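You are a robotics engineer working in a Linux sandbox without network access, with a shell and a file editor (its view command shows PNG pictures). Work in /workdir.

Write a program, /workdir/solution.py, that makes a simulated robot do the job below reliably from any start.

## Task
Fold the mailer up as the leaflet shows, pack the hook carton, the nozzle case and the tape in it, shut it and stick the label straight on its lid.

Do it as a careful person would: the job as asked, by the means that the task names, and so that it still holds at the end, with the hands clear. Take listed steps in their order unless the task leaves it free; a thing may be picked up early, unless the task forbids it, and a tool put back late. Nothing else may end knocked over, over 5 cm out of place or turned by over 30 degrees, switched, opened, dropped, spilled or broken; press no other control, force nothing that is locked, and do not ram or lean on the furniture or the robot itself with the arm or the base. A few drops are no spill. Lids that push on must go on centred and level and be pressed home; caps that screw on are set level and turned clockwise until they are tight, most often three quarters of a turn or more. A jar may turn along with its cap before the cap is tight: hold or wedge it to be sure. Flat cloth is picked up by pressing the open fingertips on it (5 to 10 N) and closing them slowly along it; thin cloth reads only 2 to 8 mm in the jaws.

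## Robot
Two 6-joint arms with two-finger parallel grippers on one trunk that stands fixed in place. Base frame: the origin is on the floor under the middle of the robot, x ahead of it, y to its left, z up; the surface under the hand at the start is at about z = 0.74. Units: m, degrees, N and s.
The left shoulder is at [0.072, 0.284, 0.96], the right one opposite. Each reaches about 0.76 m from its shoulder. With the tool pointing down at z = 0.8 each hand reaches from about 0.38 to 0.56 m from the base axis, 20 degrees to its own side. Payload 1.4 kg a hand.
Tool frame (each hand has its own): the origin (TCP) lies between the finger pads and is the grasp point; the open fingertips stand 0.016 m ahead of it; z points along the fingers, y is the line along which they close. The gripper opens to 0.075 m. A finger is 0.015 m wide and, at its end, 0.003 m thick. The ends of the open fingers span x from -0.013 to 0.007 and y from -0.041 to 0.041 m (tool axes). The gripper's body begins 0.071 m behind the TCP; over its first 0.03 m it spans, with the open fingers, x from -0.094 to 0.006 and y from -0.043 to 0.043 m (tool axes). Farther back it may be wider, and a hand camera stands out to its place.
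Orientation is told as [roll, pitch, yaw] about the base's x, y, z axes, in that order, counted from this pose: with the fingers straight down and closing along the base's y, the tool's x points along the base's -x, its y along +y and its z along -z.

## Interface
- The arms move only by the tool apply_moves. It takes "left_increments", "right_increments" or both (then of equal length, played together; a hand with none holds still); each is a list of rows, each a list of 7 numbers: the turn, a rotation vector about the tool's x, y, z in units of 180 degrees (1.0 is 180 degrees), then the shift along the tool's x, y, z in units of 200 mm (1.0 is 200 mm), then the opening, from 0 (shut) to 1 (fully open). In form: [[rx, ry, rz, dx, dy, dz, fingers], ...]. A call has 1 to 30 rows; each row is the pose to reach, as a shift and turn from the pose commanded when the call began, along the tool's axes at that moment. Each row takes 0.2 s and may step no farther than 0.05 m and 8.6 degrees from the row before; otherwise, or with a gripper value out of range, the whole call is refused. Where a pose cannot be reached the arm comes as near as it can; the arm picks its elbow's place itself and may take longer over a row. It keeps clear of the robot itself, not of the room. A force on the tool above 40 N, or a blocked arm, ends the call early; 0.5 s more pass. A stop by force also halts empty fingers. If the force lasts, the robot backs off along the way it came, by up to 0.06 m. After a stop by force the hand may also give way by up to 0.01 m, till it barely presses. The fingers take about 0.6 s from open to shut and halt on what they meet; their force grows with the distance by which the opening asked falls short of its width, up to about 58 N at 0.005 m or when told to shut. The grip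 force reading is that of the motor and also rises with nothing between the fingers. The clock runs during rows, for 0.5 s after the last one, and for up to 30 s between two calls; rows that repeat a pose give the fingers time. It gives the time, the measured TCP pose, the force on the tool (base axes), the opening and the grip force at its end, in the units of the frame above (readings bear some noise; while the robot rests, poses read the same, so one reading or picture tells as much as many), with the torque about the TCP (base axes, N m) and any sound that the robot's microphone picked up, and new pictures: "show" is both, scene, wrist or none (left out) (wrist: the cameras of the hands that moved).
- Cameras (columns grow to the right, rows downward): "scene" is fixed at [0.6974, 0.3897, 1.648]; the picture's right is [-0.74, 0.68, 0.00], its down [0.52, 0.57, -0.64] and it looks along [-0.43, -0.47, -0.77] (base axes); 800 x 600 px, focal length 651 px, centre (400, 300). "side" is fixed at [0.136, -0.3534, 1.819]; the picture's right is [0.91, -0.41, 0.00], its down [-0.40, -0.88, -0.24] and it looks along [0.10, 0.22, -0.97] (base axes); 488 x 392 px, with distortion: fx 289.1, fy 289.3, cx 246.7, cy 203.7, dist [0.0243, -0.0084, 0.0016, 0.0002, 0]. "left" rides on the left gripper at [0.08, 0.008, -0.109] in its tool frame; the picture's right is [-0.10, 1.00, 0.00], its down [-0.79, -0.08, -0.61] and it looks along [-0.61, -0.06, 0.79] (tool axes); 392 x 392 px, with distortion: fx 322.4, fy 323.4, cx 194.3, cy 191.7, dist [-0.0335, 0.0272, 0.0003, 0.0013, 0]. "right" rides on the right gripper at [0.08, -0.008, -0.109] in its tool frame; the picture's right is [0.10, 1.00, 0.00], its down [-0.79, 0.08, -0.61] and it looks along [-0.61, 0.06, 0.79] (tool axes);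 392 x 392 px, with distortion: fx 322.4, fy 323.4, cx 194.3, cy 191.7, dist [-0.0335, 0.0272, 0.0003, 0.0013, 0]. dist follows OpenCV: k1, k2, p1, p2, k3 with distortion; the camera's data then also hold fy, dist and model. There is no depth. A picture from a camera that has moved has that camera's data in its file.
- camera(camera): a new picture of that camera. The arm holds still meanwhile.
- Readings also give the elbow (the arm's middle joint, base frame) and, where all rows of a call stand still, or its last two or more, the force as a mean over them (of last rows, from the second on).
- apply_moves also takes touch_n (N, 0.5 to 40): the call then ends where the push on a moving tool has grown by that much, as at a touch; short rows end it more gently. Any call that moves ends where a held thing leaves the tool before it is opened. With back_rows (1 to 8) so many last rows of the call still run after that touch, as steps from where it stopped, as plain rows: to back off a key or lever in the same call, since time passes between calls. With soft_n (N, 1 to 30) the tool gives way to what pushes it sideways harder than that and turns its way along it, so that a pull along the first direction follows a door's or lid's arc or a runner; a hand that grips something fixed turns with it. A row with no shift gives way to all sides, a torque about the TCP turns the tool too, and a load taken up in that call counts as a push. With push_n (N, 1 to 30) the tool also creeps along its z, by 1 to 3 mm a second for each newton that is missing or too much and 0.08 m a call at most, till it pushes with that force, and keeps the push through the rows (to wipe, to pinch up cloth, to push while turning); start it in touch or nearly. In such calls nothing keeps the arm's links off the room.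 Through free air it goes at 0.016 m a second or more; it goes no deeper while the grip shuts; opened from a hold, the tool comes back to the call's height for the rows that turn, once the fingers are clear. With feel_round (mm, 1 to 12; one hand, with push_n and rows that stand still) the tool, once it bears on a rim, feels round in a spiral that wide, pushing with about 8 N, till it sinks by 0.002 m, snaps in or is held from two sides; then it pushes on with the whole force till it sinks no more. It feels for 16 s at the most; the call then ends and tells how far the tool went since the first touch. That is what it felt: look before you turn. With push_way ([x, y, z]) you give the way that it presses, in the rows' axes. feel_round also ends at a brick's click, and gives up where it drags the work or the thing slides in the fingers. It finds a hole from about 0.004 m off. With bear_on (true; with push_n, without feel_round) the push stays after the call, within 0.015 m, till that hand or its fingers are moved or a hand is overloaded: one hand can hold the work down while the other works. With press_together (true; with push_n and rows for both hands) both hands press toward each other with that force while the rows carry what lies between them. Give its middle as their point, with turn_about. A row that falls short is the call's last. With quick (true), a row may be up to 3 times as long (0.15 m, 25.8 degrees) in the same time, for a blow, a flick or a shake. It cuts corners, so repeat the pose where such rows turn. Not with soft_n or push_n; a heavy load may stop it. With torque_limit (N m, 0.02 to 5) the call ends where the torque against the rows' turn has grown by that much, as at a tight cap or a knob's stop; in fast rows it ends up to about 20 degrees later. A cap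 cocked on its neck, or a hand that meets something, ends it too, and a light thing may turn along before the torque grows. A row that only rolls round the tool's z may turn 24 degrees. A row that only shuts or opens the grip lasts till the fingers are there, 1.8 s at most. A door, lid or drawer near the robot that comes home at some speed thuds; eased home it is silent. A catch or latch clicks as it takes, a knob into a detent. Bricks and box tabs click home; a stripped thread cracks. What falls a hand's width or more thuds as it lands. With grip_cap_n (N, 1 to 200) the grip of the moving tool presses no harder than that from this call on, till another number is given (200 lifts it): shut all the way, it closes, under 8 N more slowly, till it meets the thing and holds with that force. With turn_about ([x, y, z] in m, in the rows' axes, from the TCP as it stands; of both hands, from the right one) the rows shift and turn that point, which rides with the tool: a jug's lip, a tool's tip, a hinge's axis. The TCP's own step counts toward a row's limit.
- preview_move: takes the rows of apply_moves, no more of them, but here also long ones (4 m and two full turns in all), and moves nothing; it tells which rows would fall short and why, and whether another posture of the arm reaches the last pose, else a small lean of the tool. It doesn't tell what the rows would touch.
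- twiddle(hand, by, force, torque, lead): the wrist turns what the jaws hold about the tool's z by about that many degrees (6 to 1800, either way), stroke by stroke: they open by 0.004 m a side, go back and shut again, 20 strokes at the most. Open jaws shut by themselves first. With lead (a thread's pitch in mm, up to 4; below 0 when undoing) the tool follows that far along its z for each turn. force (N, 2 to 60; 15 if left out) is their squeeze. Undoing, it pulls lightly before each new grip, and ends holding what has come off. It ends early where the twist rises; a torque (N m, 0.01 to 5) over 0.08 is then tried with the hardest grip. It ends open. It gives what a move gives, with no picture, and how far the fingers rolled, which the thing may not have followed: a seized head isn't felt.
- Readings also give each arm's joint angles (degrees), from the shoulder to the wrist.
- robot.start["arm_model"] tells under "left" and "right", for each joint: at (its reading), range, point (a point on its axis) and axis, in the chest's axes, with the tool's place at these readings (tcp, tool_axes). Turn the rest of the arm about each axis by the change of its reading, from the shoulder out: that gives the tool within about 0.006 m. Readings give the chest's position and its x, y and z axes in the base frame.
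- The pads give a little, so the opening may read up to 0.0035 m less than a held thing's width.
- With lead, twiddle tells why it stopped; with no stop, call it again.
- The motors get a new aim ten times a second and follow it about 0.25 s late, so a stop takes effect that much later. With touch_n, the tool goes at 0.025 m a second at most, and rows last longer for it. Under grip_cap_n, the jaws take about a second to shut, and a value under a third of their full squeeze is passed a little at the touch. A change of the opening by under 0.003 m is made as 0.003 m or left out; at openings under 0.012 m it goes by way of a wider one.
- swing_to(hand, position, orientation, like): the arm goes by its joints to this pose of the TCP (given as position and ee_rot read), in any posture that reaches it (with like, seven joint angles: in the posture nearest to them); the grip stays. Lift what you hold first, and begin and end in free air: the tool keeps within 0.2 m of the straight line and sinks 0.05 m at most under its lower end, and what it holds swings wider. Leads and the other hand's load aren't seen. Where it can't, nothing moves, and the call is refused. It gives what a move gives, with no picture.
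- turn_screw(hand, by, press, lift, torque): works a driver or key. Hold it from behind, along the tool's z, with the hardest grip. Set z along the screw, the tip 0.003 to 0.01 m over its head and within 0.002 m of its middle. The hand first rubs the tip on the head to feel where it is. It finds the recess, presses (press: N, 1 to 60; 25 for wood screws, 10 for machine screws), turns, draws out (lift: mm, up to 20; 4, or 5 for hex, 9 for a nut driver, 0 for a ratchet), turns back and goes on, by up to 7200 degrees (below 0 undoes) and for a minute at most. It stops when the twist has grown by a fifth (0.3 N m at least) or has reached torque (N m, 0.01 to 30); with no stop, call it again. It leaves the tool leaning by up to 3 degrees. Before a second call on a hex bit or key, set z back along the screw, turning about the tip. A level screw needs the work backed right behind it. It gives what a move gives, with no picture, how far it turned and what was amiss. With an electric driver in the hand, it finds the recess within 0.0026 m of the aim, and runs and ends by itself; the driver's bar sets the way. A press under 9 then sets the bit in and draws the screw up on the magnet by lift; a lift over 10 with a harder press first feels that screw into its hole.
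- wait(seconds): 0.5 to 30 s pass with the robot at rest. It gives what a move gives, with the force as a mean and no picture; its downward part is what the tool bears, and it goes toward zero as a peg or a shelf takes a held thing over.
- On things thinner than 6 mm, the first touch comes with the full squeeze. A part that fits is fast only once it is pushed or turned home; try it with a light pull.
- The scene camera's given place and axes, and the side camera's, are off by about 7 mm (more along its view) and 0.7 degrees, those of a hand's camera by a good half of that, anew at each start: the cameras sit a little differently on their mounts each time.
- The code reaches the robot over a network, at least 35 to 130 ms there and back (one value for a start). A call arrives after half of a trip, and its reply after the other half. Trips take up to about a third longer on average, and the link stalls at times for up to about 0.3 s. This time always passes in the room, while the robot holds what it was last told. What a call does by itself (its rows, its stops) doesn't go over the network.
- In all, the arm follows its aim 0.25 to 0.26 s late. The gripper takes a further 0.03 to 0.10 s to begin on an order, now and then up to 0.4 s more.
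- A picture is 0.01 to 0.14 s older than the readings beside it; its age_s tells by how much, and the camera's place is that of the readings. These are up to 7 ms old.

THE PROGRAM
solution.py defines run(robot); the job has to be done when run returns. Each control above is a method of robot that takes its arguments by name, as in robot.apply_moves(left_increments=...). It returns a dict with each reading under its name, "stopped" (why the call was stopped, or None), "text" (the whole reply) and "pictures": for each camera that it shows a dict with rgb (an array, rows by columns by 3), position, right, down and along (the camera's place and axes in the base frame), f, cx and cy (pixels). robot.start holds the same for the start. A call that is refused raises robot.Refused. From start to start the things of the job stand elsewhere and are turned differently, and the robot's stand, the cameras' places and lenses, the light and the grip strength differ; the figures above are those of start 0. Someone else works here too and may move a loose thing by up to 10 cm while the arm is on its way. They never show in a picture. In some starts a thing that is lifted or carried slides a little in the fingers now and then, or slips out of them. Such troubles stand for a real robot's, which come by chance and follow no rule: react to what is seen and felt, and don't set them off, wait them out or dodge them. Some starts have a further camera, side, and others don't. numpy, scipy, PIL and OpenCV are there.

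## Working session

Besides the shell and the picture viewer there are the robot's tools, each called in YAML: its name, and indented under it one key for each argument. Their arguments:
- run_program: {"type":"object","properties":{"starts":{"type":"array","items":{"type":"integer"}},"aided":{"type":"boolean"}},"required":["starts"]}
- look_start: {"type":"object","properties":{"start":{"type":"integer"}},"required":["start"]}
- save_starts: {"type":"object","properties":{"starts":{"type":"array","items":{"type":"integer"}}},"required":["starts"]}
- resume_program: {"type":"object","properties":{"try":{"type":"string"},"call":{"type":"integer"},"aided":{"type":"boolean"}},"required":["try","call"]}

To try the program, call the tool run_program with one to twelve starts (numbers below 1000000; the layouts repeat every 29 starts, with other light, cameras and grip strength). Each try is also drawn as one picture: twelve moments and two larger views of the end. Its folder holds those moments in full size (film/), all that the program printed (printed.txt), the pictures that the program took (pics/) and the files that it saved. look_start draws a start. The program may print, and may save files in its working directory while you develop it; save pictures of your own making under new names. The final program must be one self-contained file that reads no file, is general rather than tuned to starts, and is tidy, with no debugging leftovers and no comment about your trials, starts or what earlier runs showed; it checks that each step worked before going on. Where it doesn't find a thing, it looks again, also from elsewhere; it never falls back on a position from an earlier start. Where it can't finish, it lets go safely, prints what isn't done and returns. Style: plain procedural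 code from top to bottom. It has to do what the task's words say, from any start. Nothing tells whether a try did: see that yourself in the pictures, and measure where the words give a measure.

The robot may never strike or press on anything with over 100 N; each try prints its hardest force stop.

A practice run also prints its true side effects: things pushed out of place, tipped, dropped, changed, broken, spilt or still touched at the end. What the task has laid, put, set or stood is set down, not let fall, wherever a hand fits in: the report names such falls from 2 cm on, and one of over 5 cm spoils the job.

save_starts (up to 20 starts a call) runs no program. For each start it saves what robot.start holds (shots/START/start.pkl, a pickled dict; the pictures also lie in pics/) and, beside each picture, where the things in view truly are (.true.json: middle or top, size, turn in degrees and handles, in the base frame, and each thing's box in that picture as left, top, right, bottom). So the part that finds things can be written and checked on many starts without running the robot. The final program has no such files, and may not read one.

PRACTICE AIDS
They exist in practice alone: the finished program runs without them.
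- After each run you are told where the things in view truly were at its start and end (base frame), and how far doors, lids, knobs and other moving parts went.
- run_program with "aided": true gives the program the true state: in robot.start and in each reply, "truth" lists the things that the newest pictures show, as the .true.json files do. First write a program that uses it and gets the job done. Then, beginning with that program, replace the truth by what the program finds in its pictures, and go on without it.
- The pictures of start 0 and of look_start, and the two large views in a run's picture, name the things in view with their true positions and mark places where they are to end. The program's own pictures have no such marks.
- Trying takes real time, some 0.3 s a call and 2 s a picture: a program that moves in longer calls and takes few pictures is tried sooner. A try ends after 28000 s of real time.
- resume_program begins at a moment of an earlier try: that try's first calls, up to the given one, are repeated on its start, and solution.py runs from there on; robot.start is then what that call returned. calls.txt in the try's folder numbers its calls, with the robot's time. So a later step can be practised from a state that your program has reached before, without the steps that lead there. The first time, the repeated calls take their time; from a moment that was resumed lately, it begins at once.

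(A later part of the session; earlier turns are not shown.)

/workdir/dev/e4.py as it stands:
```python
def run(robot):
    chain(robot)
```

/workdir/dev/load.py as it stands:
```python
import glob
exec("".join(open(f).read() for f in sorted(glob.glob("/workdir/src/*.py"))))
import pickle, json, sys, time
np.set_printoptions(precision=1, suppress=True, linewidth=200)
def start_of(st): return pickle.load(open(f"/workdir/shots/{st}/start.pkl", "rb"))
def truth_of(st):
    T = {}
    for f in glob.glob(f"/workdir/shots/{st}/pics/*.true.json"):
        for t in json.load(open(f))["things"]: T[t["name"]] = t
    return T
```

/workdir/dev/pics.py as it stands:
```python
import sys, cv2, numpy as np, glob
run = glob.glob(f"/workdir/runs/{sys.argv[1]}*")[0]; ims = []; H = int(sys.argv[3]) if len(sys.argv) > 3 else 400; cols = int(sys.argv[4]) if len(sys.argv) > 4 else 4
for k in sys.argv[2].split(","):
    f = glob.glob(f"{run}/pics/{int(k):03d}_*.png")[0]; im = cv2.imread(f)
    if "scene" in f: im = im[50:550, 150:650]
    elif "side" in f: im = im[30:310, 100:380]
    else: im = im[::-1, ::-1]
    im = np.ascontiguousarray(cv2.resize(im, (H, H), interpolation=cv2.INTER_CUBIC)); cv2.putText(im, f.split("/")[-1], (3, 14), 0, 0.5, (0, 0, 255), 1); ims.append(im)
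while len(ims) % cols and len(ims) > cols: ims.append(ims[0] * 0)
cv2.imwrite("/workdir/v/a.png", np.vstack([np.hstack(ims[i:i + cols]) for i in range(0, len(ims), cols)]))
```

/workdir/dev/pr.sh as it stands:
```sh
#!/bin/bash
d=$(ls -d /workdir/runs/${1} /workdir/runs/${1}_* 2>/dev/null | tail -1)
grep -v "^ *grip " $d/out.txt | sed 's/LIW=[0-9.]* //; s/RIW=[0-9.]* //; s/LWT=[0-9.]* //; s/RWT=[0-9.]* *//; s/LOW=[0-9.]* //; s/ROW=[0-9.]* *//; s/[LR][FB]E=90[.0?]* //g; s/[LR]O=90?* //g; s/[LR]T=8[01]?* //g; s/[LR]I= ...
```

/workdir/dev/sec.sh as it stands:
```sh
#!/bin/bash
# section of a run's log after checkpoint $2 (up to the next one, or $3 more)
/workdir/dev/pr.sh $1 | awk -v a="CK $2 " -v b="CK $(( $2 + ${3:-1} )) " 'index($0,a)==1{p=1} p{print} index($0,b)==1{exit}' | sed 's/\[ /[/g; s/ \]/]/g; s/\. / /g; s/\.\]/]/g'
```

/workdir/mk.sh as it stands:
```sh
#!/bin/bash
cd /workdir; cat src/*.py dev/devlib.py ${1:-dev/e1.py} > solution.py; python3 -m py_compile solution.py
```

View /workdir/runs/139_start145/film.png

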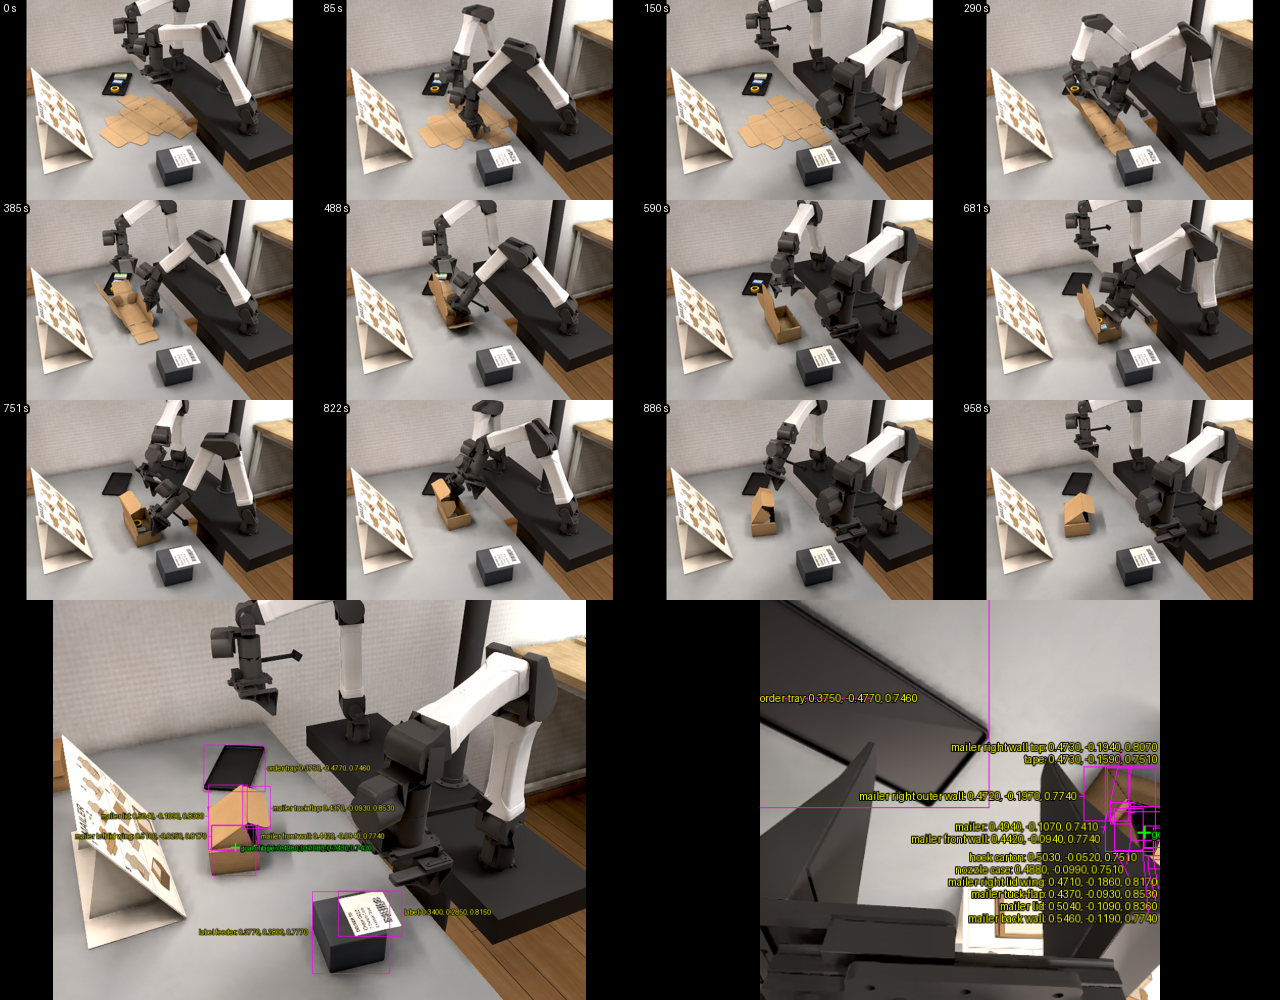

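```bash
cd /workdir && python3 dev/pics.py 139_start145 670,671,673,705,706,708,731,732,734,757,758,760 320 6
```

```text
(no output)
```

View /workdir/v/a.png

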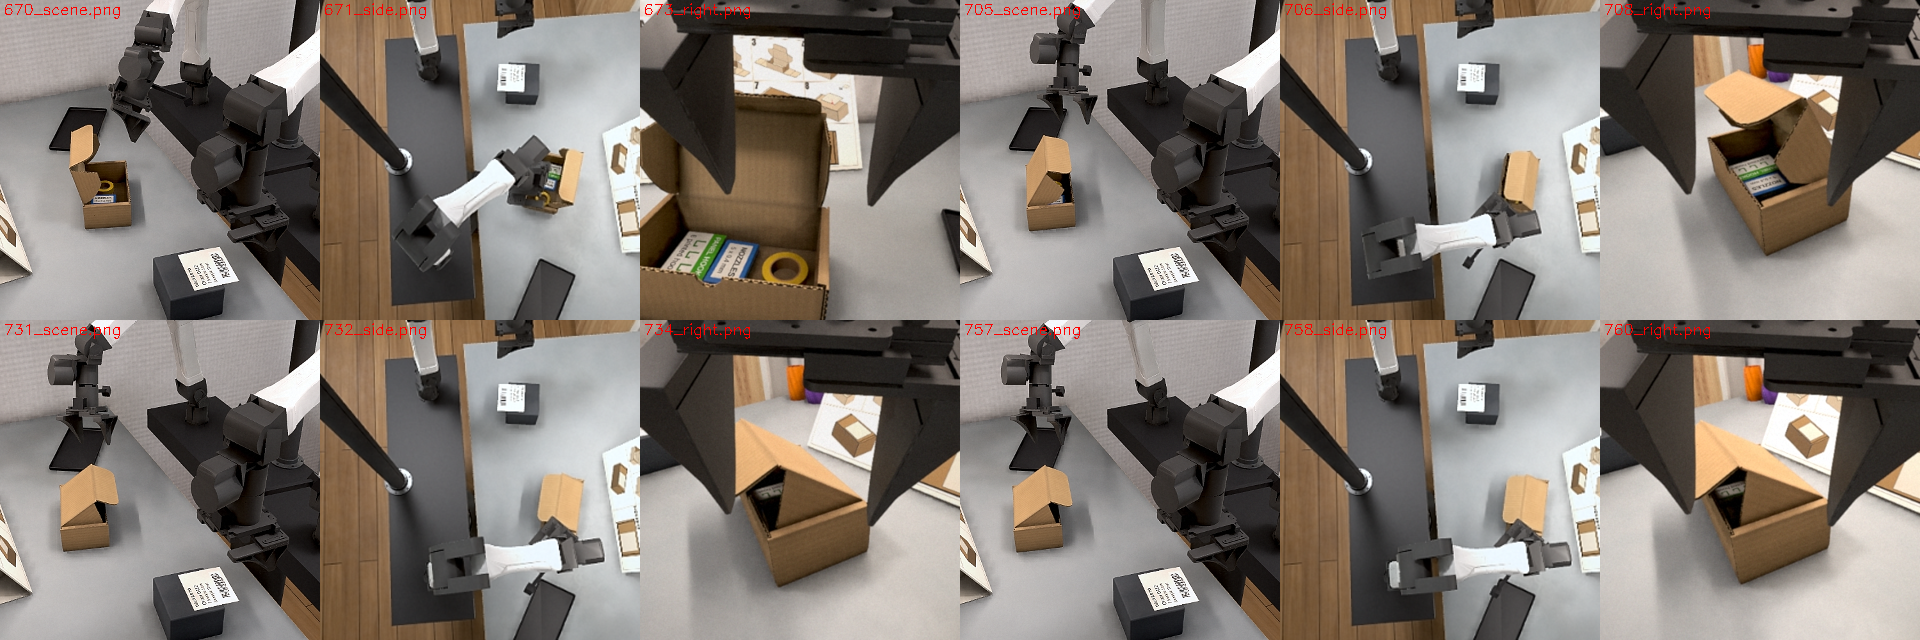

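```bash
cd /workdir && cat dev/devlib.py
```

```text
# ---------------------------------------------------------------- dev only
import pickle, time, os
np.set_printoptions(precision=1, suppress=True, linewidth=200)
LOG = []
_print0 = print; _OUT = []
def print(*a, **k):
    if not _OUT: _OUT.append(open("out.txt", "w"))
    _print0(*a, **k, file=_OUT[0], flush=True)
_T0 = time.time()
_look0 = look
def look(name):
    r = S.robot.camera(camera=name)
    v = View(name, hand_camera(name, reading(name)) if name in HANDS else S.fixed[name], r["pictures"][name]["rgb"], {h: (*where(h), S.last[h + "_opening"]) for h in HANDS})
    S.truth = r.get("truth")
    LOG.append(dict(tag=getattr(S, "tag", ""), name=name, cam=tuple(v.camera), rgb=v.rgb, truth=S.truth, t=S.last["t"], hands={h: (*where(h), S.last[h + "_opening"]) for h in HANDS}, pose=getattr(S, "pose", None), folds=dict(getattr(S, "folds", {}))))
    return v
def dump():
    pickle.dump(LOG, open("log.pkl", "wb"))
class Counting:
    def __init__(self, robot, n=0): self.r = robot; self.n = n; self.start = robot.start
    def __getattr__(self, k):
        f = getattr(self.r, k)
        if k == "Refused": return f
        def g(**kw):
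            self.n += 1
            return f(**kw)
        return g
def checkpoint(name):
    d = {k: v for k, v in vars(S).items() if k != "robot"}
    d["last"] = {k: v for k, v in d["last"].items() if k != "pictures"}
    d["fixed"] = {k: tuple(v) for k, v in S.fixed.items()}; d["mount"] = {k: tuple(v) for k, v in S.mount.items()}
    d["calls"] = S.robot.n
    pickle.dump(d, open(f"ck_{name}.pkl", "wb"))
    print("CK", name, "call", S.robot.n, "t", S.last["t"], "wall %.0f" % (time.time() - _T0))
def restore(robot, path):
    vars(S).update(pickle.load(open(path, "rb")))
    S.fixed = {k: Camera(*v) for k, v in S.fixed.items()}; S.mount = {k: Camera(*v) for k, v in S.mount.items()}
    S.robot = Counting(robot, S.calls); S.heard = []
def local(p):
    o, A = frame_of(S.pose)
    return A.T @ (p - o) * 1000
def rep(tag, *hands):
    o, A = frame_of(S.pose)
    for h in hands or HANDS:
        p, R = where(h); pa, Ra = aim(h)
        print(tag, h[0], "tip", local(p + R @ TIP), "lag", A.T @ (p + R @ TIP - pa - Ra @ TIP) * 1000, "rot", A.T @ turn_of(R @ Ra.T), "F", A.T @ S.last[h + "_ft_force"], "op %.1f" % (S.last[h + "_opening"] * 1000), S.last["stopped"] or "", *[l for l in S.last["text"].split("\n") if "reach" in l or "sound" in l or "click" in l])
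def angles(tag, *cams):
    S.tag = tag; T = {}
    for c in cams or ("scene",):
        look(c)
        T.update({t["name"]: t for t in S.truth or []})
    m = T.get("mailer")
    short = lambda n: "".join(w[0] for w in n.split()[1:]).upper()
    print(tag, "TRUE", m and (np.round(np.array(m["centre"]) * 1000), m["yaw"] + 90, m["tilt"]), " ".join("%s=%.0f" % (short(n), t["now"]) for n, t in sorted(T.items()) if "now" in t and abs(t["now"]) > 1))
    return T
def tell(tag, *hands):
    T = {t["name"]: t for t in S.last.get("truth") or []}
    m = T.get("mailer")
    short = lambda n: "".join(w[0] for w in n.split()[1:]).upper()
    print(tag, "t%.0f" % S.last["t"], m and ((local(np.array(m["centre"]))[:2]), "%.0f" % (m["yaw"] + 90 - S.pose[2]), m["tilt"]), " ".join("%s=%.0f" % (short(n), t["now"]) for n, t in sorted(T.items()) if "now" in t and abs(t["now"]) > 1))
    for h in hands: rep("   ", h)
    return T
_move0 = move
def move(ways, **kw):
    for h, way in ways.items():
        r = [round(room(h, *read_pose(h, *w[:2]))) for w in way]
        if min(r) < 3: print("ROOM", h, r)
    ok = _move0(ways, **kw)
    if not ok:
        print("SHORT", S.stopped, [l for l in S.last["text"].split("\n") if "reach" in l])
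        S.shorts = getattr(S, "shorts", 0) + 1
        if S.shorts > 9: raise Failed("too many stops")
    return ok
_send0 = send
def send(rows, **kw):
    r = _send0(rows, **kw)
    if r: print("STOP", r[:70])
    for l in S.last["text"].split("\n"):
        if any(k in l for k in ("sound", "click", "heard", "thud")): print("SOUND", l)
    return r
FULL = {"front": "front wall", "back": "back wall", "lid": "lid", "flap": "tuck flap"}
for _h in HANDS: FULL.update({_h + " front ear": _h + " front ear", _h + " back ear": _h + " back ear", _h + " wing": _h + " lid wing", _h + " outer": _h + " outer wall", _h + " top": _h + " wall top", _h + " inner": _h + " inner wall"})
def preview(hand, stops):
    p0, R0 = S.command[hand]; rows = []
    for st in stops:
        p, R, op = at(hand, *st); p, R = read_pose(hand, p, R)
        rows.append([*(turn_of(R0.T @ R) / 180), *(R0.T @ (p - p0) / 0.2), op / JAW])
    return S.robot.preview_move(**{hand + "_increments": rows})

def peek(tag, cam, *hands):
    S.tag = tag; look(cam)
    short = lambda n: "".join(w[0] for w in n.split()[1:]).upper()
    print(tag, " ".join("%s=%.1f" % (short(t["name"]), t["now"]) for t in sorted(S.truth or [], key=lambda t: t["name"]) if "now" in t and abs(t["now"]) > 2))
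    for h in hands: rep("    ", h)
import sys
SH = {k: "".join(w[0] for w in k.split()).upper() if " " in k else k for k in FULL}
def recent(n=4): return {t["name"]: t for e in LOG[-n:] for t in e["truth"] or []}
def truth_pose(T):
    A, B, yaws = [], [], []
    for k, uv in (("front", (-54, 0)), ("back", (54, 0)), ("left outer", (0, 93.3)), ("right outer", (0, -93.3))):
        if "mailer " + FULL[k] in T: A.append(uv); B.append(np.array(T["mailer " + FULL[k]]["pivot"][:2]) * 1000)
    if "mailer" in T: A.append((0, 0)); B.append(np.array(T["mailer"]["centre"][:2]) * 1000); yaws.append((T["mailer"]["yaw"] + 180) % 180 - 90)
    for k in ("front", "back", "lid", "flap"):
        if "mailer " + FULL[k] in T: a = np.array(T["mailer " + FULL[k]]["axis"]); a = a * np.sign(a[1]); yaws.append(np.degrees(np.arctan2(-a[0], a[1])))
    if not A and "mailer lid" in T and getattr(S, "folds", {}).get("back", 0) > 87: A.append((54, 0)); B.append(np.array(T["mailer lid"]["pivot"][:2]) * 1000)
    if not A or not yaws: return None
    yaw = np.mean(yaws); return np.r_[(np.array(B) - np.array(A) @ turn(Z, yaw)[:2, :2].T).mean(0) / 1000, yaw]
def gauged(p, yaw):
    m, g = S.anchor, S.gauge
    return np.r_[m[:2] + g[:2] + turn(Z, g[2])[:2, :2] @ (np.array(p[:2]) - m[:2]), yaw + g[2]]
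_locate0 = locate
def locate(*hands, **kw):
    f = sys._getframe(1); S.tag = "%s:%d" % (f.f_code.co_name, f.f_lineno - f.f_code.co_firstlineno)
    before, old = S.pose, dict(S.folds)
    try: return _locate0(*hands, **kw)
    finally:
        n = len(S.fixed) + 2; T = recent(n); tp = truth_pose(T)
        for e in LOG[-n:]: e["worked"] = dict(kw.get("worked", ())); e["fit"] = S.state; e["locked"] = set(S.locked)
        err = "" if tp is None or not hasattr(S, "gauge") else (S.pose - gauged(tp, tp[2])) * [1000, 1000, 1]
        tr = {k: T["mailer " + n]["now"] for k, n in FULL.items() if "mailer " + n in T}
        show = [k for k in HINGES if k in kw.get("worked", ()) or abs(S.folds[k] - old[k]) > 3 or k in tr and abs(tr[k] - S.folds[k]) > 4]
        d = turn(Z, -before[2])[:2, :2] @ (S.pose - before)[:2] * 1000
        print(S.tag, "c%d t%.0f" % (S.robot.n, S.last["t"]), "(%.0f %.0f %.0f)" % (*S.pose[:2] * 1000, S.pose[2]), "moved %.0f %.0f %.0f" % (*d, S.pose[2] - before[2]), "err", err, "tilt %.1f" % np.hypot(*S.state[3:5]), "sh %.2f" % S.share,
              " ".join("%s=%.0f%s" % (SH[k], S.folds[k], "/%.0f" % tr[k] if k in tr else "") for k in show))
def judge(name, place):
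    t = recent(1).get(name)
    if t: e = place - gauged(t["centre"], t["yaw"] + (90 if name == "label" else 0)); print("  spot error", e[:2] * 1000, "%.0f" % ((e[2] + 90) % 180 - 90))
def show_items():
    T = recent(); m = truth_pose(T); line = ""
    for n in GOODS:
        if n in T and m is not None:
            t = T[n]; q = turn(Z, -m[2]) @ (np.array(t["centre"]) - [*m[:2], TABLE]) * 1000
            if abs(q[1]) < 120: line += " %s %.0f %.0f %.0f y%.0f t%.0f" % (n[:4], *q, (t["yaw"] - m[2] + 90) % 180 - 90, t["tilt"])
    print("  items", line)
def lab(tag, *cams):
    S.tag = tag
    for c in cams: look(c)
    T = recent(len(cams) or 1); t = T.get("label"); f = T.get("mailer lid")
    if t and f and np.hypot(*(np.array(t["centre"]) - f["pivot"])[:2]) < 0.12:
        a = np.array(f["axis"]) * np.sign(f["axis"][1]); yw = np.degrees(np.arctan2(-a[0], a[1]))
        d = turn(Z, -yw) @ (np.array(t["centre"]) - f["pivot"]) * 1000 + [54, 0, 0]
        print(tag, "TRUE label", d, "yaw %.0f" % (t["yaw"] + 90 - yw), "tilt", t["tilt"], "z", (np.array(t["foot_top_z"]) - TABLE) * 1000, "lid", f["now"])
    else: print(tag, t and (t["centre"], t["yaw"], t["tilt"], t["foot_top_z"]))
def first(robot):
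    begin(Counting(robot)); find_mailer(); S.tag = "start"
    tp = truth_pose(recent(len(S.fixed)))
    if tp is not None: S.anchor, S.gauge = tp, S.pose - tp; print("gauge", S.gauge * [1000, 1000, 1], "pose", S.pose * [1000, 1000, 1])
def chain(robot, begin_at=0, stop_at=99, ck=None):
    try:
        if ck: restore(robot, ck)
        else: first(robot); checkpoint("0")
        for i, stage in list(enumerate(STAGES))[begin_at:stop_at]:
            stage(); checkpoint(str(i + 1)); _print0(i + 1, S.robot.n, end="; ")
    except Failed as e: print("FAILED", e); _print0("FAILED", e)
    except Exception:
        import traceback; print(traceback.format_exc()); _print0("ERROR", traceback.format_exc()[-300:])
    finally: dump()
STAGES = [raise_walls, prepare_sides, lock_sides, pack, crease_lid, close, label]
def revive(robot, run, ck, tag, calls):
    """State of an earlier try just after the locate with this tag."""
    restore(robot, "/workdir/runs/%s/ck_%s.pkl" % (run, ck)); S.robot.n = calls
    e = [e for e in pickle.load(open("/workdir/runs/%s/log.pkl" % run, "rb")) if e["tag"] == tag][-1]
    S.last = robot.start if "left_position" in robot.start else robot.wait(seconds=0.5)
    S.pose = e["pose"]; p, R, op = at("left", *VIEWPOINTS["side"])
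    S.command = {"left": read_pose("left", p, R), "right": reading("right")}; S.opening = {"left": op, "right": 0}
    st = e["fit"]; S.pose, S.folds, S.locked = np.r_[st[:2] / 1000, st[5]], dict(zip(HINGES, st[6:])), e["locked"]
```

```bash
cd /workdir && ./mk.sh dev/e4.py && echo ok
```

```text
ok
```

run_program:
  starts: [145,153]
  aided: true

```text
start 145: the program ran to its end; ended at 925 s after 704 calls; force stops 0; side effects: none; picture: runs/140_start145/film.png
truly, at the start (base frame, m): mailer middle [0.306, -0.111, 0.741], turned -69.0 degrees; hook carton middle [0.336, -0.546, 0.752], turned 154.0 degrees; mailer inside top [0.31, -0.11, 0.743], turned -69.0 degrees; nozzle case middle [0.375, -0.477, 0.752], turned 144.0 degrees; tape middle [0.415, -0.407, 0.752], turned -30.0 degrees; label middle [0.34, 0.285, 0.815], turned -98.0 degrees; mailer left outer wall middle [0.26, 0.006, 0.741], turned to -0.0 degrees (shut 90.0, open 0.0); mailer left wall top middle [0.247, 0.04, 0.741], turned to 0.0 degrees (shut 90.0, open 0.0); mailer left back ear middle [0.344, 0.026, 0.741], turned to 0.0 degrees (shut 90.0, open 0.0); mailer left front ear middle [0.185, -0.036, 0.741], turned to -0.0 degrees (shut 90.0, open 0.0); mailer left inner wall middle [0.234, 0.073, 0.741], turned to 0.0 degrees (shut 90.0, open 0.0); mailer right front ear middle [0.268, -0.248, 0.741], turned to -0.0 degrees (shut 90.0, open 0.0); mailer back wall middle [0.387, -0.08, 0.741], turned to -0.0 degrees (shut 90.0, open 0.0); mailer right inner wall middle [0.377, -0.295, 0.741], turned to 0.0 degrees (shut 90.0, open 0.0); mailer front wall middle [0.226, -0.142, 0.741], turned to 0.0 degrees (shut 90.0, open 0.0); mailer right wall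 top middle [0.365, -0.262, 0.741], turned to 0.0 degrees (shut 90.0, open 0.0)
truly, at the end (base frame, m): label middle [0.418, -0.106, 0.806], turned -107.0 degrees; label feeder middle [0.377, 0.28, 0.777], turned -98.0 degrees; order tray middle [0.375, -0.477, 0.746], turned 150.0 degrees; mailer right wall top middle [0.397, -0.174, 0.807], turned to 82.9 degrees (shut 90.0, open 0.0); mailer right outer wall middle [0.396, -0.177, 0.774], turned to 89.6 degrees (shut 90.0, open 0.0); mailer right inner wall middle [0.398, -0.171, 0.775], turned to 96.4 degrees (shut 90.0, open 0.0); mailer right lid wing middle [0.401, -0.167, 0.78], turned to 89.1 degrees (shut 90.0, open 0.0); mailer lid middle [0.425, -0.088, 0.804], turned to 91.5 degrees (shut 90.0, open 0.0); mailer front wall middle [0.373, -0.072, 0.774], turned to 89.3 degrees (shut 90.0, open 0.0); mailer back wall middle [0.475, -0.104, 0.774], turned to 91.1 degrees (shut 90.0, open 0.0); mailer left wall top middle [0.452, -0.002, 0.807], turned to 81.5 degrees (shut 90.0, open 0.0); mailer left outer wall middle [0.453, 0.001, 0.774], turned to 89.6 degrees (shut 90.0, open 0.0)
truly, parts that move: mailer left outer wall turns from 90 (shut) to 0 (open) degrees: -0 at the start, -0 to 92.6 on the way, 89.6 at the end; mailer left wall top turns from 90 (shut) to 0 (open) degrees: 0 at the start, 0 to 99 on the way, 81.5 at the end; mailer left back ear turns from 90 (shut) to 0 (open) degrees: 0 at the start, -0.1 to 137.6 on the way, 89.5 at the end; mailer left front ear turns from 90 (shut) to 0 (open) degrees: -0 at the start, -0 to 141.7 on the way, 89.5 at the end; mailer left inner wall turns from 90 (shut) to 0 (open) degrees: 0 at the start, 0 to 108 on the way, 97.8 at the end; mailer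 right front ear turns from 90 (shut) to 0 (open) degrees: -0 at the start, -0 to 142.4 on the way, 89.5 at the end; mailer back wall turns from 90 (shut) to 0 (open) degrees: -0 at the start, -0 to 139.4 on the way, 91.1 at the end; mailer right inner wall turns from 90 (shut) to 0 (open) degrees: 0 at the start, -0.1 to 109.6 on the way, 96.4 at the end
1 240; 2 354; 3 438; 4 507; 5 615; 6 663; 7 704;

start 153: the program ran to its end; ended at 180 s after 155 calls; force stops 0; side effects: order box back is still touched; picture: runs/140_start153/film.png
truly, at the start (base frame, m): mailer middle [0.373, -0.129, 0.741], turned -108.0 degrees; hook carton middle [0.55, -0.492, 0.752], turned -124.0 degrees; mailer inside top [0.377, -0.13, 0.743], turned -108.0 degrees; nozzle case middle [0.487, -0.443, 0.752], turned -134.0 degrees; tape middle [0.424, -0.394, 0.752], turned 52.0 degrees; label middle [0.407, 0.303, 0.815], turned -76.0 degrees; mailer left front ear middle [0.326, 0.005, 0.741], turned to -0.0 degrees (shut 90.0, open 0.0); mailer front wall middle [0.291, -0.103, 0.741], turned to 0.0 degrees (shut 90.0, open 0.0); mailer left outer wall middle [0.411, -0.009, 0.741], turned to -0.0 degrees (shut 90.0, open 0.0); mailer left wall top middle [0.422, 0.025, 0.741], turned to 0.0 degrees (shut 90.0, open 0.0); mailer left inner wall middle [0.432, 0.059, 0.741], turned to 0.0 degrees (shut 90.0, open 0.0); mailer right front ear middle [0.257, -0.212, 0.741], turned to -0.0 degrees (shut 90.0, open 0.0); mailer left back ear middle [0.488, -0.046, 0.741], turned to 0.0 degrees (shut 90.0, open 0.0); mailer back wall middle [0.455, -0.155, 0.741], turned to -0.0 degrees (shut 90.0, open 0.0); mailer right outer wall middle [0.335,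 -0.249, 0.741], turned to -0.0 degrees (shut 90.0, open 0.0); mailer right wall top middle [0.324, -0.283, 0.741], turned to 0.0 degrees (shut 90.0, open 0.0)
truly, at the end (base frame, m): mailer middle [0.351, -0.047, 0.742], turned -90.0 degrees; hook carton middle [0.55, -0.492, 0.752], turned -124.0 degrees; mailer inside top [0.355, -0.047, 0.743], turned -90.0 degrees; nozzle case middle [0.487, -0.443, 0.752], turned -134.0 degrees; tape middle [0.424, -0.394, 0.752], turned 52.0 degrees; label middle [0.407, 0.303, 0.815], turned -76.0 degrees; mailer back wall middle [0.438, -0.048, 0.741], turned to -0.0 degrees (shut 90.0, open 0.0); mailer right back ear middle [0.435, -0.159, 0.751], turned to 23.7 degrees (shut 90.0, open 0.0); mailer left back ear middle [0.437, 0.066, 0.742], turned to 0.0 degrees (shut 90.0, open 0.0); mailer right outer wall middle [0.35, -0.173, 0.742], turned to -0.0 degrees (shut 90.0, open 0.0); mailer right wall top middle [0.35, -0.209, 0.742], turned to 0.1 degrees (shut 90.0, open 0.0); mailer left outer wall middle [0.352, 0.079, 0.742], turned to 0.0 degrees (shut 90.0, open 0.0); mailer right inner wall middle [0.35, -0.244, 0.742], turned to 0.0 degrees (shut 90.0, open 0.0); mailer left lid wing middle [0.523, 0.058, 0.742], turned to 0.0 degrees (shut 90.0, open 0.0); mailer lid middle [0.522, -0.048, 0.741], turned to 0.0 degrees (shut 90.0, open 0.0); mailer right lid wing middle [0.522, -0.154, 0.742], turned to 0.0 degrees (shut 90.0, open 0.0)
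truly, parts that move: mailer left front ear turns from 90 (shut) to 0 (open) degrees: -0 at the start, -0 to -0 on the way, 0 at the end; mailer front wall turns from 90 (shut) to 0 (open) degrees: 0 at the start, 0 to 0 on the way, 0 at the end; mailer left outer wall turns from 90 (shut) to 0 (open) degrees: -0 at the start, -0 to -0 on the way, 0 at the end; mailer left wall top turns from 90 (shut) to 0 (open) degrees: 0 at the start, 0 to 0.2 on the way, 0.2 at the end; mailer left inner wall turns from 90 (shut) to 0 (open) degrees: 0 at the start, 0 to 0 on the way, -0 at the end; mailer right front ear turns from 90 (shut) to 0 (open) degrees: -0 at the start, -0 to -0 on the way, 0 at the end; mailer left back ear turns from 90 (shut) to 0 (open) degrees: 0 at the start, 0 to 0 on the way, 0 at the end; mailer back wall turns from 90 (shut) to 0 (open) degrees: -0 at the start, -0 to -0 on the way, -0 at the end
FAILED a panel does not come off the table
```

```bash
cd /workdir && dev/pr.sh 140_start153; echo; dev/sec.sh 140_start145 5
```

```text
blank 1.64 [ 385. -130. -18.]
search hook carton 0.82
search nozzle case 0.73
search tape 0.44
search tape 0.83
search label 0.84
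dragged l tip [-31.2 116.8 4.5] lag [39.7 -7.8 13.4] rot [ -0.5 -10.2 -0. ] F [ 6.2 2.8 13.2] op 0.0 
dragged r tip [ 20.2 -113. 1. ] lag [-2.8 3.1 2.4] rot [ 0.8 0.8 -0.3] F [-4.9 0.9 11.7] op 0.0 
blank 1.56 [375. -65. -4.]
dragged l tip [ -1.1 116.6 5.1] lag [ 30.7 -10.5 9.9] rot [-1.4 -7.4 -0.5] F [ 5.2 1.7 11.4] op 0.0 
dragged r tip [ 11. -111.1 -0. ] lag [16.8 -6.2 5.6] rot [-2.2 -3.8 -0.2] F [ 0.9 -2.8 11.9] op 0.0 
blank 1.52 [365. -50. 0.]
blank 1.51 [365. -50. 0.]
sightings [7, 5]
search hook carton 0.82
search nozzle case 0.74
search tape 0.45
search tape 0.87
search label 0.85
gauge [3.8 3.7 0.6] pose [354.4 -43.3 0.6]
CK 0 call 105 t 122.0 wall 192
wide search, share 0.74
take_ear:5 c110 t126 (346 -50 -1) moved -9 -6 -1 err [-8.7 -6.3 -1. ] tilt 0.2 sh 0.74 
wide search, share 0.66
take_ear:7 c121 t138 (347 -49 -1) moved 2 1 0 err [-7.1 -5.6 -0.8] tilt 0.3 sh 0.66 
lift: floor -0.5 held 2.7
lift: floor -0.8 held 6.0
lift: floor -1.0 held 3.1
lift: floor -1.2 held 5.9
FAILED a panel does not come off the table

CK 5 call 615 t 804.9 wall 1926
close:6 c629 t821 (423 -84 -17) moved 4 -3 0 err [-0.6 1.6 0.4] tilt 0.4 sh 0.99 flap=76/77 LW=88/87
1 90 BW=90.0 FW=89.6 LLW=86.8 L=-2.3 RLW=84.0 TF=97.2
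 r tip [36.9 1.7 171] lag [1.5 1.7 1] rot [0.5 -0.2 0.2] F [1.2 0.8 1.5] op 49.0 
5 102 BW=90.4 FW=89.6 LLW=86.8 L=2.8 RLW=84.0 TF=105.3
 r tip [28.4 1.6 158.5] lag [0.4 1.6 1.7] rot [0.4 -0.3 0.1] F [-2.4 -3.4 1] op 49.0 
8 115 BW=90.7 FW=89.6 LLW=86.8 L=9.2 RLW=84.0 TF=116.6
 r tip [22.2 1.4 147.7] lag [-1.7 1.4 1] rot [0.5 0.4 0] F [0.6 -0.3 1.9] op 41.0 
14 118 BW=90.7 FW=89.6 LLW=86.8 L=13.2 RLW=84.0 TF=122.6
 r tip [16.8 1.3 147.9] lag [1.1 1.3 0.5] rot [0.4 -0 0.1] F [1.6 3.5 2.4] op 41.0 
27 118 BW=91.2 FW=89.6 LLW=86.8 L=24.1 RLW=84.0 TF=124.6
 r tip [1 1.9 139.3] lag [2.6 1.9 2.2] rot [0.4 -0.6 -0.4] F [2 5.2 1] op 41.3 
40 118 BW=91.2 FW=89.6 LLW=87.5 L=35.3 RLW=87.6 TF=125.1
 r tip [-11.9 1.9 126.9] lag [3.8 1.9 5.1] rot [0.4 -1.4 -0.3] F [-0.2 1.2 2] op 41.3 
52 118 BW=91.2 FW=89.6 LLW=88.2 L=47.8 RLW=88.2 TF=123.4
 r tip [-19.9 2 108] lag [3.5 2 4.6] rot [0.6 -1.1 -0.2] F [-1.3 0.8 4.6] op 38.7 
63 118 BW=91.2 FW=89.6 LLW=88.4 L=58.8 RLW=88.4 TF=120.9
 r tip [-23.6 1.6 94] lag [3.4 1.6 5.1] rot [0.5 -1.3 -0.1] F [0.1 0.2 4.8] op 38.4 
72 BW=91.2 FW=89.6 LLW=88.7 L=69.2 RLW=88.7 TF=104.3
 r tip [-41.9 2.7 89.8] lag [6 2.7 2.9] rot [0.4 -1.6 -0.1] F [-1.4 -2.2 2.7] op 45.8 
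home BW=91.1 FW=89.3 LLW=89.1 L=91.4 RLW=89.1 TF=88.2
 r tip [-47 2.9 63.1] lag [5.9 2.9 5.4] rot [0.3 -1.4 0.2] F [-2.1 -2.2 12.1] op 45.8 
close:9 c663 t855 (422 -84 -17) moved -1 -1 -0 err [0.6 2 0.2] tilt 0.7 sh 0.98 lid=84/91 flap=92/88
CK 6 call 663 t 854.7 wall 2039
```

```bash
cd /workdir && grep -l "fit_mailer" dev/*.py | xargs wc -l; ls -d runs/*/log.pkl | wc -l; du -sh runs; df -h . | tail -1; ls runs | grep -E "^1(2[5-9]|3|4)" | tr '\n' ' '; ls shots | tr '\n' ' '; python3 dev/show.py 140_start153 "range(-8,0)" 320 4
```

```text
  30 dev/ev.py
  15 dev/t38.py
  45 total
178
17G	runs
/dev/vda        252G   19G   63G  23% /
125_start35 126_start35 127_start35 128_start44 128_start45 128_start46 128_start47 128_start48 128_start49 128_start51 128_start52 128_start53 128_start67 128_start69 128_start72 129_start116 129_start117 129_start118 129_start119 129_start120 129_start121 129_start122 129_start123 129_start124 129_start125 129_start126 129_start128 130_start117 130_start118 130_start123 130_start126 130_start129 130_start137 130_start141 130_start142 130_start143 130_start67 131_start141 132_start141 133_start0 134_start129 135_start155 135_start156 135_start158 135_start159 135_start160 135_start161 135_start162 135_start163 135_start164 135_start165 135_start170 135_start173 136_start129 137_start129 138_start155 139_start145 139_start146 139_start147 139_start148 139_start149 139_start150 139_start151 139_start152 139_start153 139_start154 139_start157 139_start166 140_start145 140_start153 0 1 10 11 12 13 14 15 16 17 18 19 2 20 21 22 23 24 25 26 27 28 3 4 5 6 7 8 9 
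```

View /workdir/v/a.png

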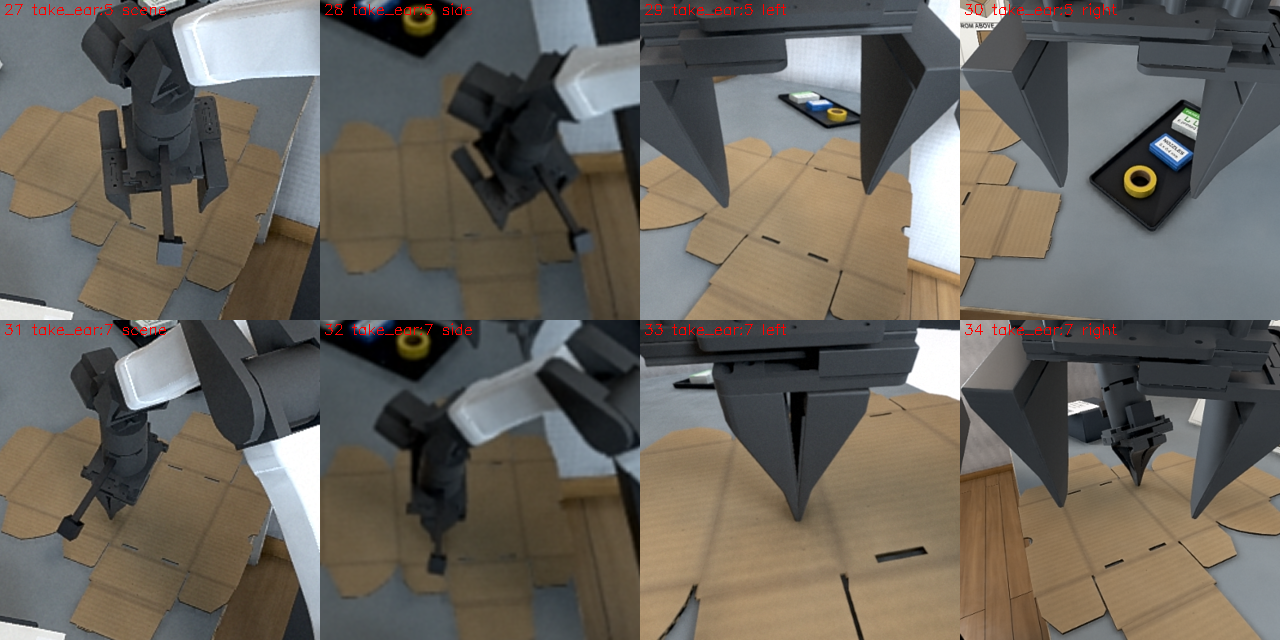

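```bash
cd /workdir && cat dev/ev.py; ls shots/0 shots/0/pics
```

```text
exec(open("/workdir/dev/data.py").read())
LONG={v:k for k,v in SHORT.items()}
def expected(tag, n):
    s = "R" if n == 0 else "L"
    E = {"raise_back_wall:6": dict(back=23,RBE=28), "raise_back_wall:19": dict(back=77,RBE=3,RW=-10), "raise_front_wall:6": dict(front=90,RFE=10,back=72),
      "prepare_side:1": dict(front=81), "prepare_side:3": {s+"BE":77,"back":65}, "prepare_side:5": {s+"FE":81}, "prepare_side:7": {s+"O":43,s+"T":6},
      "prepare_sides:6": dict(front=79), "lock_sides:2": dict(front=89), "pinch_ears:18": dict(back=78,LBE=78), "pinch_ears:30": dict(back=87,LBE=91,LFE=91),
      "lock_sides:10": dict(RO=89.6,RT=81,RI=98.5,RFE=89.5,RBE=89.5), "lock_sides:15": dict(LO=89.6,LT=81,LI=98.5,LFE=89.5,LBE=89.5),
      "crease_lid:8": dict(flap=77,lid=-5), "crease_lid:10": dict(RW=50), "crease_lid:12": dict(RW=82), "crease_lid:19": dict(LW=50), "crease_lid:21": dict(LW=80)}
    return {LONG[k]: v for k, v in E.get(tag, {}).items()}
def run_eval(run, drop=(), show=(), quiet=False):
    C = [c for c in cases(run) if len(c["views"]) == 4 and c["tag"] != "close:6"]
    folds = {k: 0.0 for k in HINGES}; seen = {}; rows = []; errs = []
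    for n, c in enumerate(C):
        ex = expected(c["tag"], seen.get(c["tag"], 0)); seen[c["tag"]] = seen.get(c["tag"], 0) + 1
        folds.update(ex); p = c["prior"]
        guess = np.r_[p[:2] * 1000, 0, 0, 0, p[2], [folds[k] for k in HINGES]]
        doubt = np.r_[10, 10, 0.7, 1, 1, 4, [8 if k in ex and not k.endswith(("top", "inner")) else 3 if abs(folds[k]) > 4 else 0.7 for k in HINGES]]
        views = [v for v in c["views"] if v.name not in drop]
        t0 = time.time(); st, share = fit_mailer(views, guess, doubt); dt = time.time() - t0
        folds = dict(zip(HINGES, st[6:]))
        pe = st[[0, 1, 5]] - c["truth"] if c["truth"] is not None else np.zeros(3)
        bad = " ".join("%s%+.0f" % (SHORT[k], folds[k] - v) for k, v in c["fresh"].items() if abs(folds[k] - v) > (1.5 if k in ("front", "back") else 3))
        errs.append(pe)
        if bad or share < 0.85: print("%2d %-18s %4.1f %4.1f %4.1f | z%4.1f t%4.1f %4.1f /%s| %.2f %.1fs %s" % (n, c["tag"], *pe, *st[2:5], c["tilt"], share, dt, bad))
        if n in show: rows.append(overlay(views, st, S.cameras, size=450))
    errs = np.array(errs); print(run, "rms", np.sqrt((errs ** 2).mean(0)), "max", np.abs(errs).max(0))
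    if rows: cv2.imwrite("v/a.png", np.vstack(rows))
if __name__ == "__main__":
    run_eval(sys.argv[1], drop=sys.argv[2].split(",") if len(sys.argv) > 2 else (), show=eval(sys.argv[3]) if len(sys.argv) > 3 else ())
shots/0:
pics
start.pkl

shots/0/pics:
000_left.json
000_left.png
000_left.true.json
000_right.json
000_right.png
000_right.true.json
000_scene.json
000_scene.png
000_scene.true.json
000_side.json
000_side.png
000_side.true.json
```

save_starts:
  starts: [1000,1001,1002,1003,1004,1005,1006,1007,1008,1009,1010,1011,1012,1013,1014,1015,1016,1017,1018,1019]

```text
shots/1000: start.pkl, pics/000_scene.true.json, pics/000_right.true.json, pics/000_left.true.json, pics/000_side.true.json
shots/1001: start.pkl, pics/000_scene.true.json, pics/000_right.true.json, pics/000_left.true.json, pics/000_side.true.json
shots/1002: start.pkl, pics/000_scene.true.json, pics/000_right.true.json, pics/000_left.true.json, pics/000_side.true.json
shots/1003: start.pkl, pics/000_scene.true.json, pics/000_right.true.json, pics/000_left.true.json, pics/000_side.true.json
shots/1004: start.pkl, pics/000_scene.true.json, pics/000_right.true.json, pics/000_left.true.json, pics/000_side.true.json
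shots/1005: start.pkl, pics/000_scene.true.json, pics/000_right.true.json, pics/000_left.true.json, pics/000_side.true.json
shots/1006: start.pkl, pics/000_scene.true.json, pics/000_right.true.json, pics/000_left.true.json, pics/000_side.true.json
shots/1007: start.pkl, pics/000_scene.true.json, pics/000_right.true.json, pics/000_left.true.json, pics/000_side.true.json
shots/1008: start.pkl, pics/000_scene.true.json, pics/000_right.true.json, pics/000_left.true.json, pics/000_side.true.json
shots/1009: start.pkl, pics/000_scene.true.json, pics/000_right.true.json, pics/000_left.true.json, pics/000_side.true.json
shots/1010: start.pkl, pics/000_scene.true.json, pics/000_right.true.json, pics/000_left.true.json, pics/000_side.true.json
shots/1011: start.pkl, pics/000_scene.true.json, pics/000_right.true.json, pics/000_left.true.json, pics/000_side.true.json
shots/1012: start.pkl, pics/000_scene.true.json, pics/000_right.true.json, pics/000_left.true.json, pics/000_side.true.json
shots/1013: start.pkl, pics/000_scene.true.json, pics/000_right.true.json, pics/000_left.true.json, pics/000_side.true.json
shots/1014: start.pkl, pics/000_scene.true.json, pics/000_right.true.json, pics/000_left.true.json, pics/000_side.true.json
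shots/1015: start.pkl, pics/000_scene.true.json, pics/000_right.true.json, pics/000_left.true.json, pics/000_side.true.json
shots/1016: start.pkl, pics/000_scene.true.json, pics/000_right.true.json, pics/000_left.true.json, pics/000_side.true.json
shots/1017: start.pkl, pics/000_scene.true.json, pics/000_right.true.json, pics/000_left.true.json, pics/000_side.true.json
shots/1018: start.pkl, pics/000_scene.true.json, pics/000_right.true.json, pics/000_left.true.json, pics/000_side.true.json
shots/1019: start.pkl, pics/000_scene.true.json, pics/000_right.true.json, pics/000_left.true.json, pics/000_side.true.json
```

save_starts:
  starts: [1020,1021,1022,1023,1024,1025,1026,1027,1028,1029,1030,1031,1032,1033,1034,1035,1036,1037,1038,1039]

```text
shots/1020: start.pkl, pics/000_scene.true.json, pics/000_right.true.json, pics/000_left.true.json, pics/000_side.true.json
shots/1021: start.pkl, pics/000_scene.true.json, pics/000_right.true.json, pics/000_left.true.json, pics/000_side.true.json
shots/1022: start.pkl, pics/000_scene.true.json, pics/000_right.true.json, pics/000_left.true.json, pics/000_side.true.json
shots/1023: start.pkl, pics/000_scene.true.json, pics/000_right.true.json, pics/000_left.true.json, pics/000_side.true.json
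shots/1024: start.pkl, pics/000_scene.true.json, pics/000_right.true.json, pics/000_left.true.json, pics/000_side.true.json
shots/1025: start.pkl, pics/000_scene.true.json, pics/000_right.true.json, pics/000_left.true.json, pics/000_side.true.json
shots/1026: start.pkl, pics/000_scene.true.json, pics/000_right.true.json, pics/000_left.true.json, pics/000_side.true.json
shots/1027: start.pkl, pics/000_scene.true.json, pics/000_right.true.json, pics/000_left.true.json, pics/000_side.true.json
shots/1028: start.pkl, pics/000_scene.true.json, pics/000_right.true.json, pics/000_left.true.json, pics/000_side.true.json
shots/1029: start.pkl, pics/000_scene.true.json, pics/000_right.true.json, pics/000_left.true.json, pics/000_side.true.json
shots/1030: start.pkl, pics/000_scene.true.json, pics/000_right.true.json, pics/000_left.true.json, pics/000_side.true.json
shots/1031: start.pkl, pics/000_scene.true.json, pics/000_right.true.json, pics/000_left.true.json, pics/000_side.true.json
shots/1032: start.pkl, pics/000_scene.true.json, pics/000_right.true.json, pics/000_left.true.json, pics/000_side.true.json
shots/1033: start.pkl, pics/000_scene.true.json, pics/000_right.true.json, pics/000_left.true.json, pics/000_side.true.json
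shots/1034: start.pkl, pics/000_scene.true.json, pics/000_right.true.json, pics/000_left.true.json, pics/000_side.true.json
shots/1035: start.pkl, pics/000_scene.true.json, pics/000_right.true.json, pics/000_left.true.json, pics/000_side.true.json
shots/1036: start.pkl, pics/000_scene.true.json, pics/000_right.true.json, pics/000_left.true.json, pics/000_side.true.json
shots/1037: start.pkl, pics/000_scene.true.json, pics/000_right.true.json, pics/000_left.true.json, pics/000_side.true.json
shots/1038: start.pkl, pics/000_scene.true.json, pics/000_right.true.json, pics/000_left.true.json, pics/000_side.true.json
shots/1039: start.pkl, pics/000_scene.true.json, pics/000_right.true.json, pics/000_left.true.json, pics/000_side.true.json
```

save_starts:
  starts: [1040,1041,1042,1043,1044,1045,1046,1047,1048,1049,1050,1051,1052,1053,1054,1055,1056,1057,1058,1059]

```text
shots/1040: start.pkl, pics/000_scene.true.json, pics/000_right.true.json, pics/000_left.true.json, pics/000_side.true.json
shots/1041: start.pkl, pics/000_scene.true.json, pics/000_right.true.json, pics/000_left.true.json, pics/000_side.true.json
shots/1042: start.pkl, pics/000_scene.true.json, pics/000_right.true.json, pics/000_left.true.json, pics/000_side.true.json
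shots/1043: start.pkl, pics/000_scene.true.json, pics/000_right.true.json, pics/000_left.true.json, pics/000_side.true.json
shots/1044: start.pkl, pics/000_scene.true.json, pics/000_right.true.json, pics/000_left.true.json, pics/000_side.true.json
shots/1045: start.pkl, pics/000_scene.true.json, pics/000_right.true.json, pics/000_left.true.json, pics/000_side.true.json
shots/1046: start.pkl, pics/000_scene.true.json, pics/000_right.true.json, pics/000_left.true.json, pics/000_side.true.json
shots/1047: start.pkl, pics/000_scene.true.json, pics/000_right.true.json, pics/000_left.true.json, pics/000_side.true.json
shots/1048: start.pkl, pics/000_scene.true.json, pics/000_right.true.json, pics/000_left.true.json, pics/000_side.true.json
shots/1049: start.pkl, pics/000_scene.true.json, pics/000_right.true.json, pics/000_left.true.json, pics/000_side.true.json
shots/1050: start.pkl, pics/000_scene.true.json, pics/000_right.true.json, pics/000_left.true.json, pics/000_side.true.json
shots/1051: start.pkl, pics/000_scene.true.json, pics/000_right.true.json, pics/000_left.true.json, pics/000_side.true.json
shots/1052: start.pkl, pics/000_scene.true.json, pics/000_right.true.json, pics/000_left.true.json, pics/000_side.true.json
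shots/1053: start.pkl, pics/000_scene.true.json, pics/000_right.true.json, pics/000_left.true.json, pics/000_side.true.json
shots/1054: start.pkl, pics/000_scene.true.json, pics/000_right.true.json, pics/000_left.true.json, pics/000_side.true.json
shots/1055: start.pkl, pics/000_scene.true.json, pics/000_right.true.json, pics/000_left.true.json, pics/000_side.true.json
shots/1056: start.pkl, pics/000_scene.true.json, pics/000_right.true.json, pics/000_left.true.json, pics/000_side.true.json
shots/1057: start.pkl, pics/000_scene.true.json, pics/000_right.true.json, pics/000_left.true.json, pics/000_side.true.json
shots/1058: start.pkl, pics/000_scene.true.json, pics/000_right.true.json, pics/000_left.true.json, pics/000_side.true.json
shots/1059: start.pkl, pics/000_scene.true.json, pics/000_right.true.json, pics/000_left.true.json, pics/000_side.true.json
```

save_starts:
  starts: [1060,1061,1062,1063,1064,1065,1066,1067,1068,1069,1070,1071,1072,1073,1074,1075,1076,1077,1078,1079]

```text
shots/1060: start.pkl, pics/000_scene.true.json, pics/000_right.true.json, pics/000_left.true.json, pics/000_side.true.json
shots/1061: start.pkl, pics/000_scene.true.json, pics/000_right.true.json, pics/000_left.true.json, pics/000_side.true.json
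shots/1062: start.pkl, pics/000_scene.true.json, pics/000_right.true.json, pics/000_left.true.json, pics/000_side.true.json
shots/1063: start.pkl, pics/000_scene.true.json, pics/000_right.true.json, pics/000_left.true.json, pics/000_side.true.json
shots/1064: start.pkl, pics/000_scene.true.json, pics/000_right.true.json, pics/000_left.true.json, pics/000_side.true.json
shots/1065: start.pkl, pics/000_scene.true.json, pics/000_right.true.json, pics/000_left.true.json, pics/000_side.true.json
shots/1066: start.pkl, pics/000_scene.true.json, pics/000_right.true.json, pics/000_left.true.json, pics/000_side.true.json
shots/1067: start.pkl, pics/000_scene.true.json, pics/000_right.true.json, pics/000_left.true.json, pics/000_side.true.json
shots/1068: start.pkl, pics/000_scene.true.json, pics/000_right.true.json, pics/000_left.true.json, pics/000_side.true.json
shots/1069: start.pkl, pics/000_scene.true.json, pics/000_right.true.json, pics/000_left.true.json, pics/000_side.true.json
shots/1070: start.pkl, pics/000_scene.true.json, pics/000_right.true.json, pics/000_left.true.json, pics/000_side.true.json
shots/1071: start.pkl, pics/000_scene.true.json, pics/000_right.true.json, pics/000_left.true.json, pics/000_side.true.json
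shots/1072: start.pkl, pics/000_scene.true.json, pics/000_right.true.json, pics/000_left.true.json, pics/000_side.true.json
shots/1073: start.pkl, pics/000_scene.true.json, pics/000_right.true.json, pics/000_left.true.json, pics/000_side.true.json
shots/1074: start.pkl, pics/000_scene.true.json, pics/000_right.true.json, pics/000_left.true.json, pics/000_side.true.json
shots/1075: start.pkl, pics/000_scene.true.json, pics/000_right.true.json, pics/000_left.true.json, pics/000_side.true.json
shots/1076: start.pkl, pics/000_scene.true.json, pics/000_right.true.json, pics/000_left.true.json, pics/000_side.true.json
shots/1077: start.pkl, pics/000_scene.true.json, pics/000_right.true.json, pics/000_left.true.json, pics/000_side.true.json
shots/1078: start.pkl, pics/000_scene.true.json, pics/000_right.true.json, pics/000_left.true.json, pics/000_side.true.json
shots/1079: start.pkl, pics/000_scene.true.json, pics/000_right.true.json, pics/000_left.true.json, pics/000_side.true.json
```

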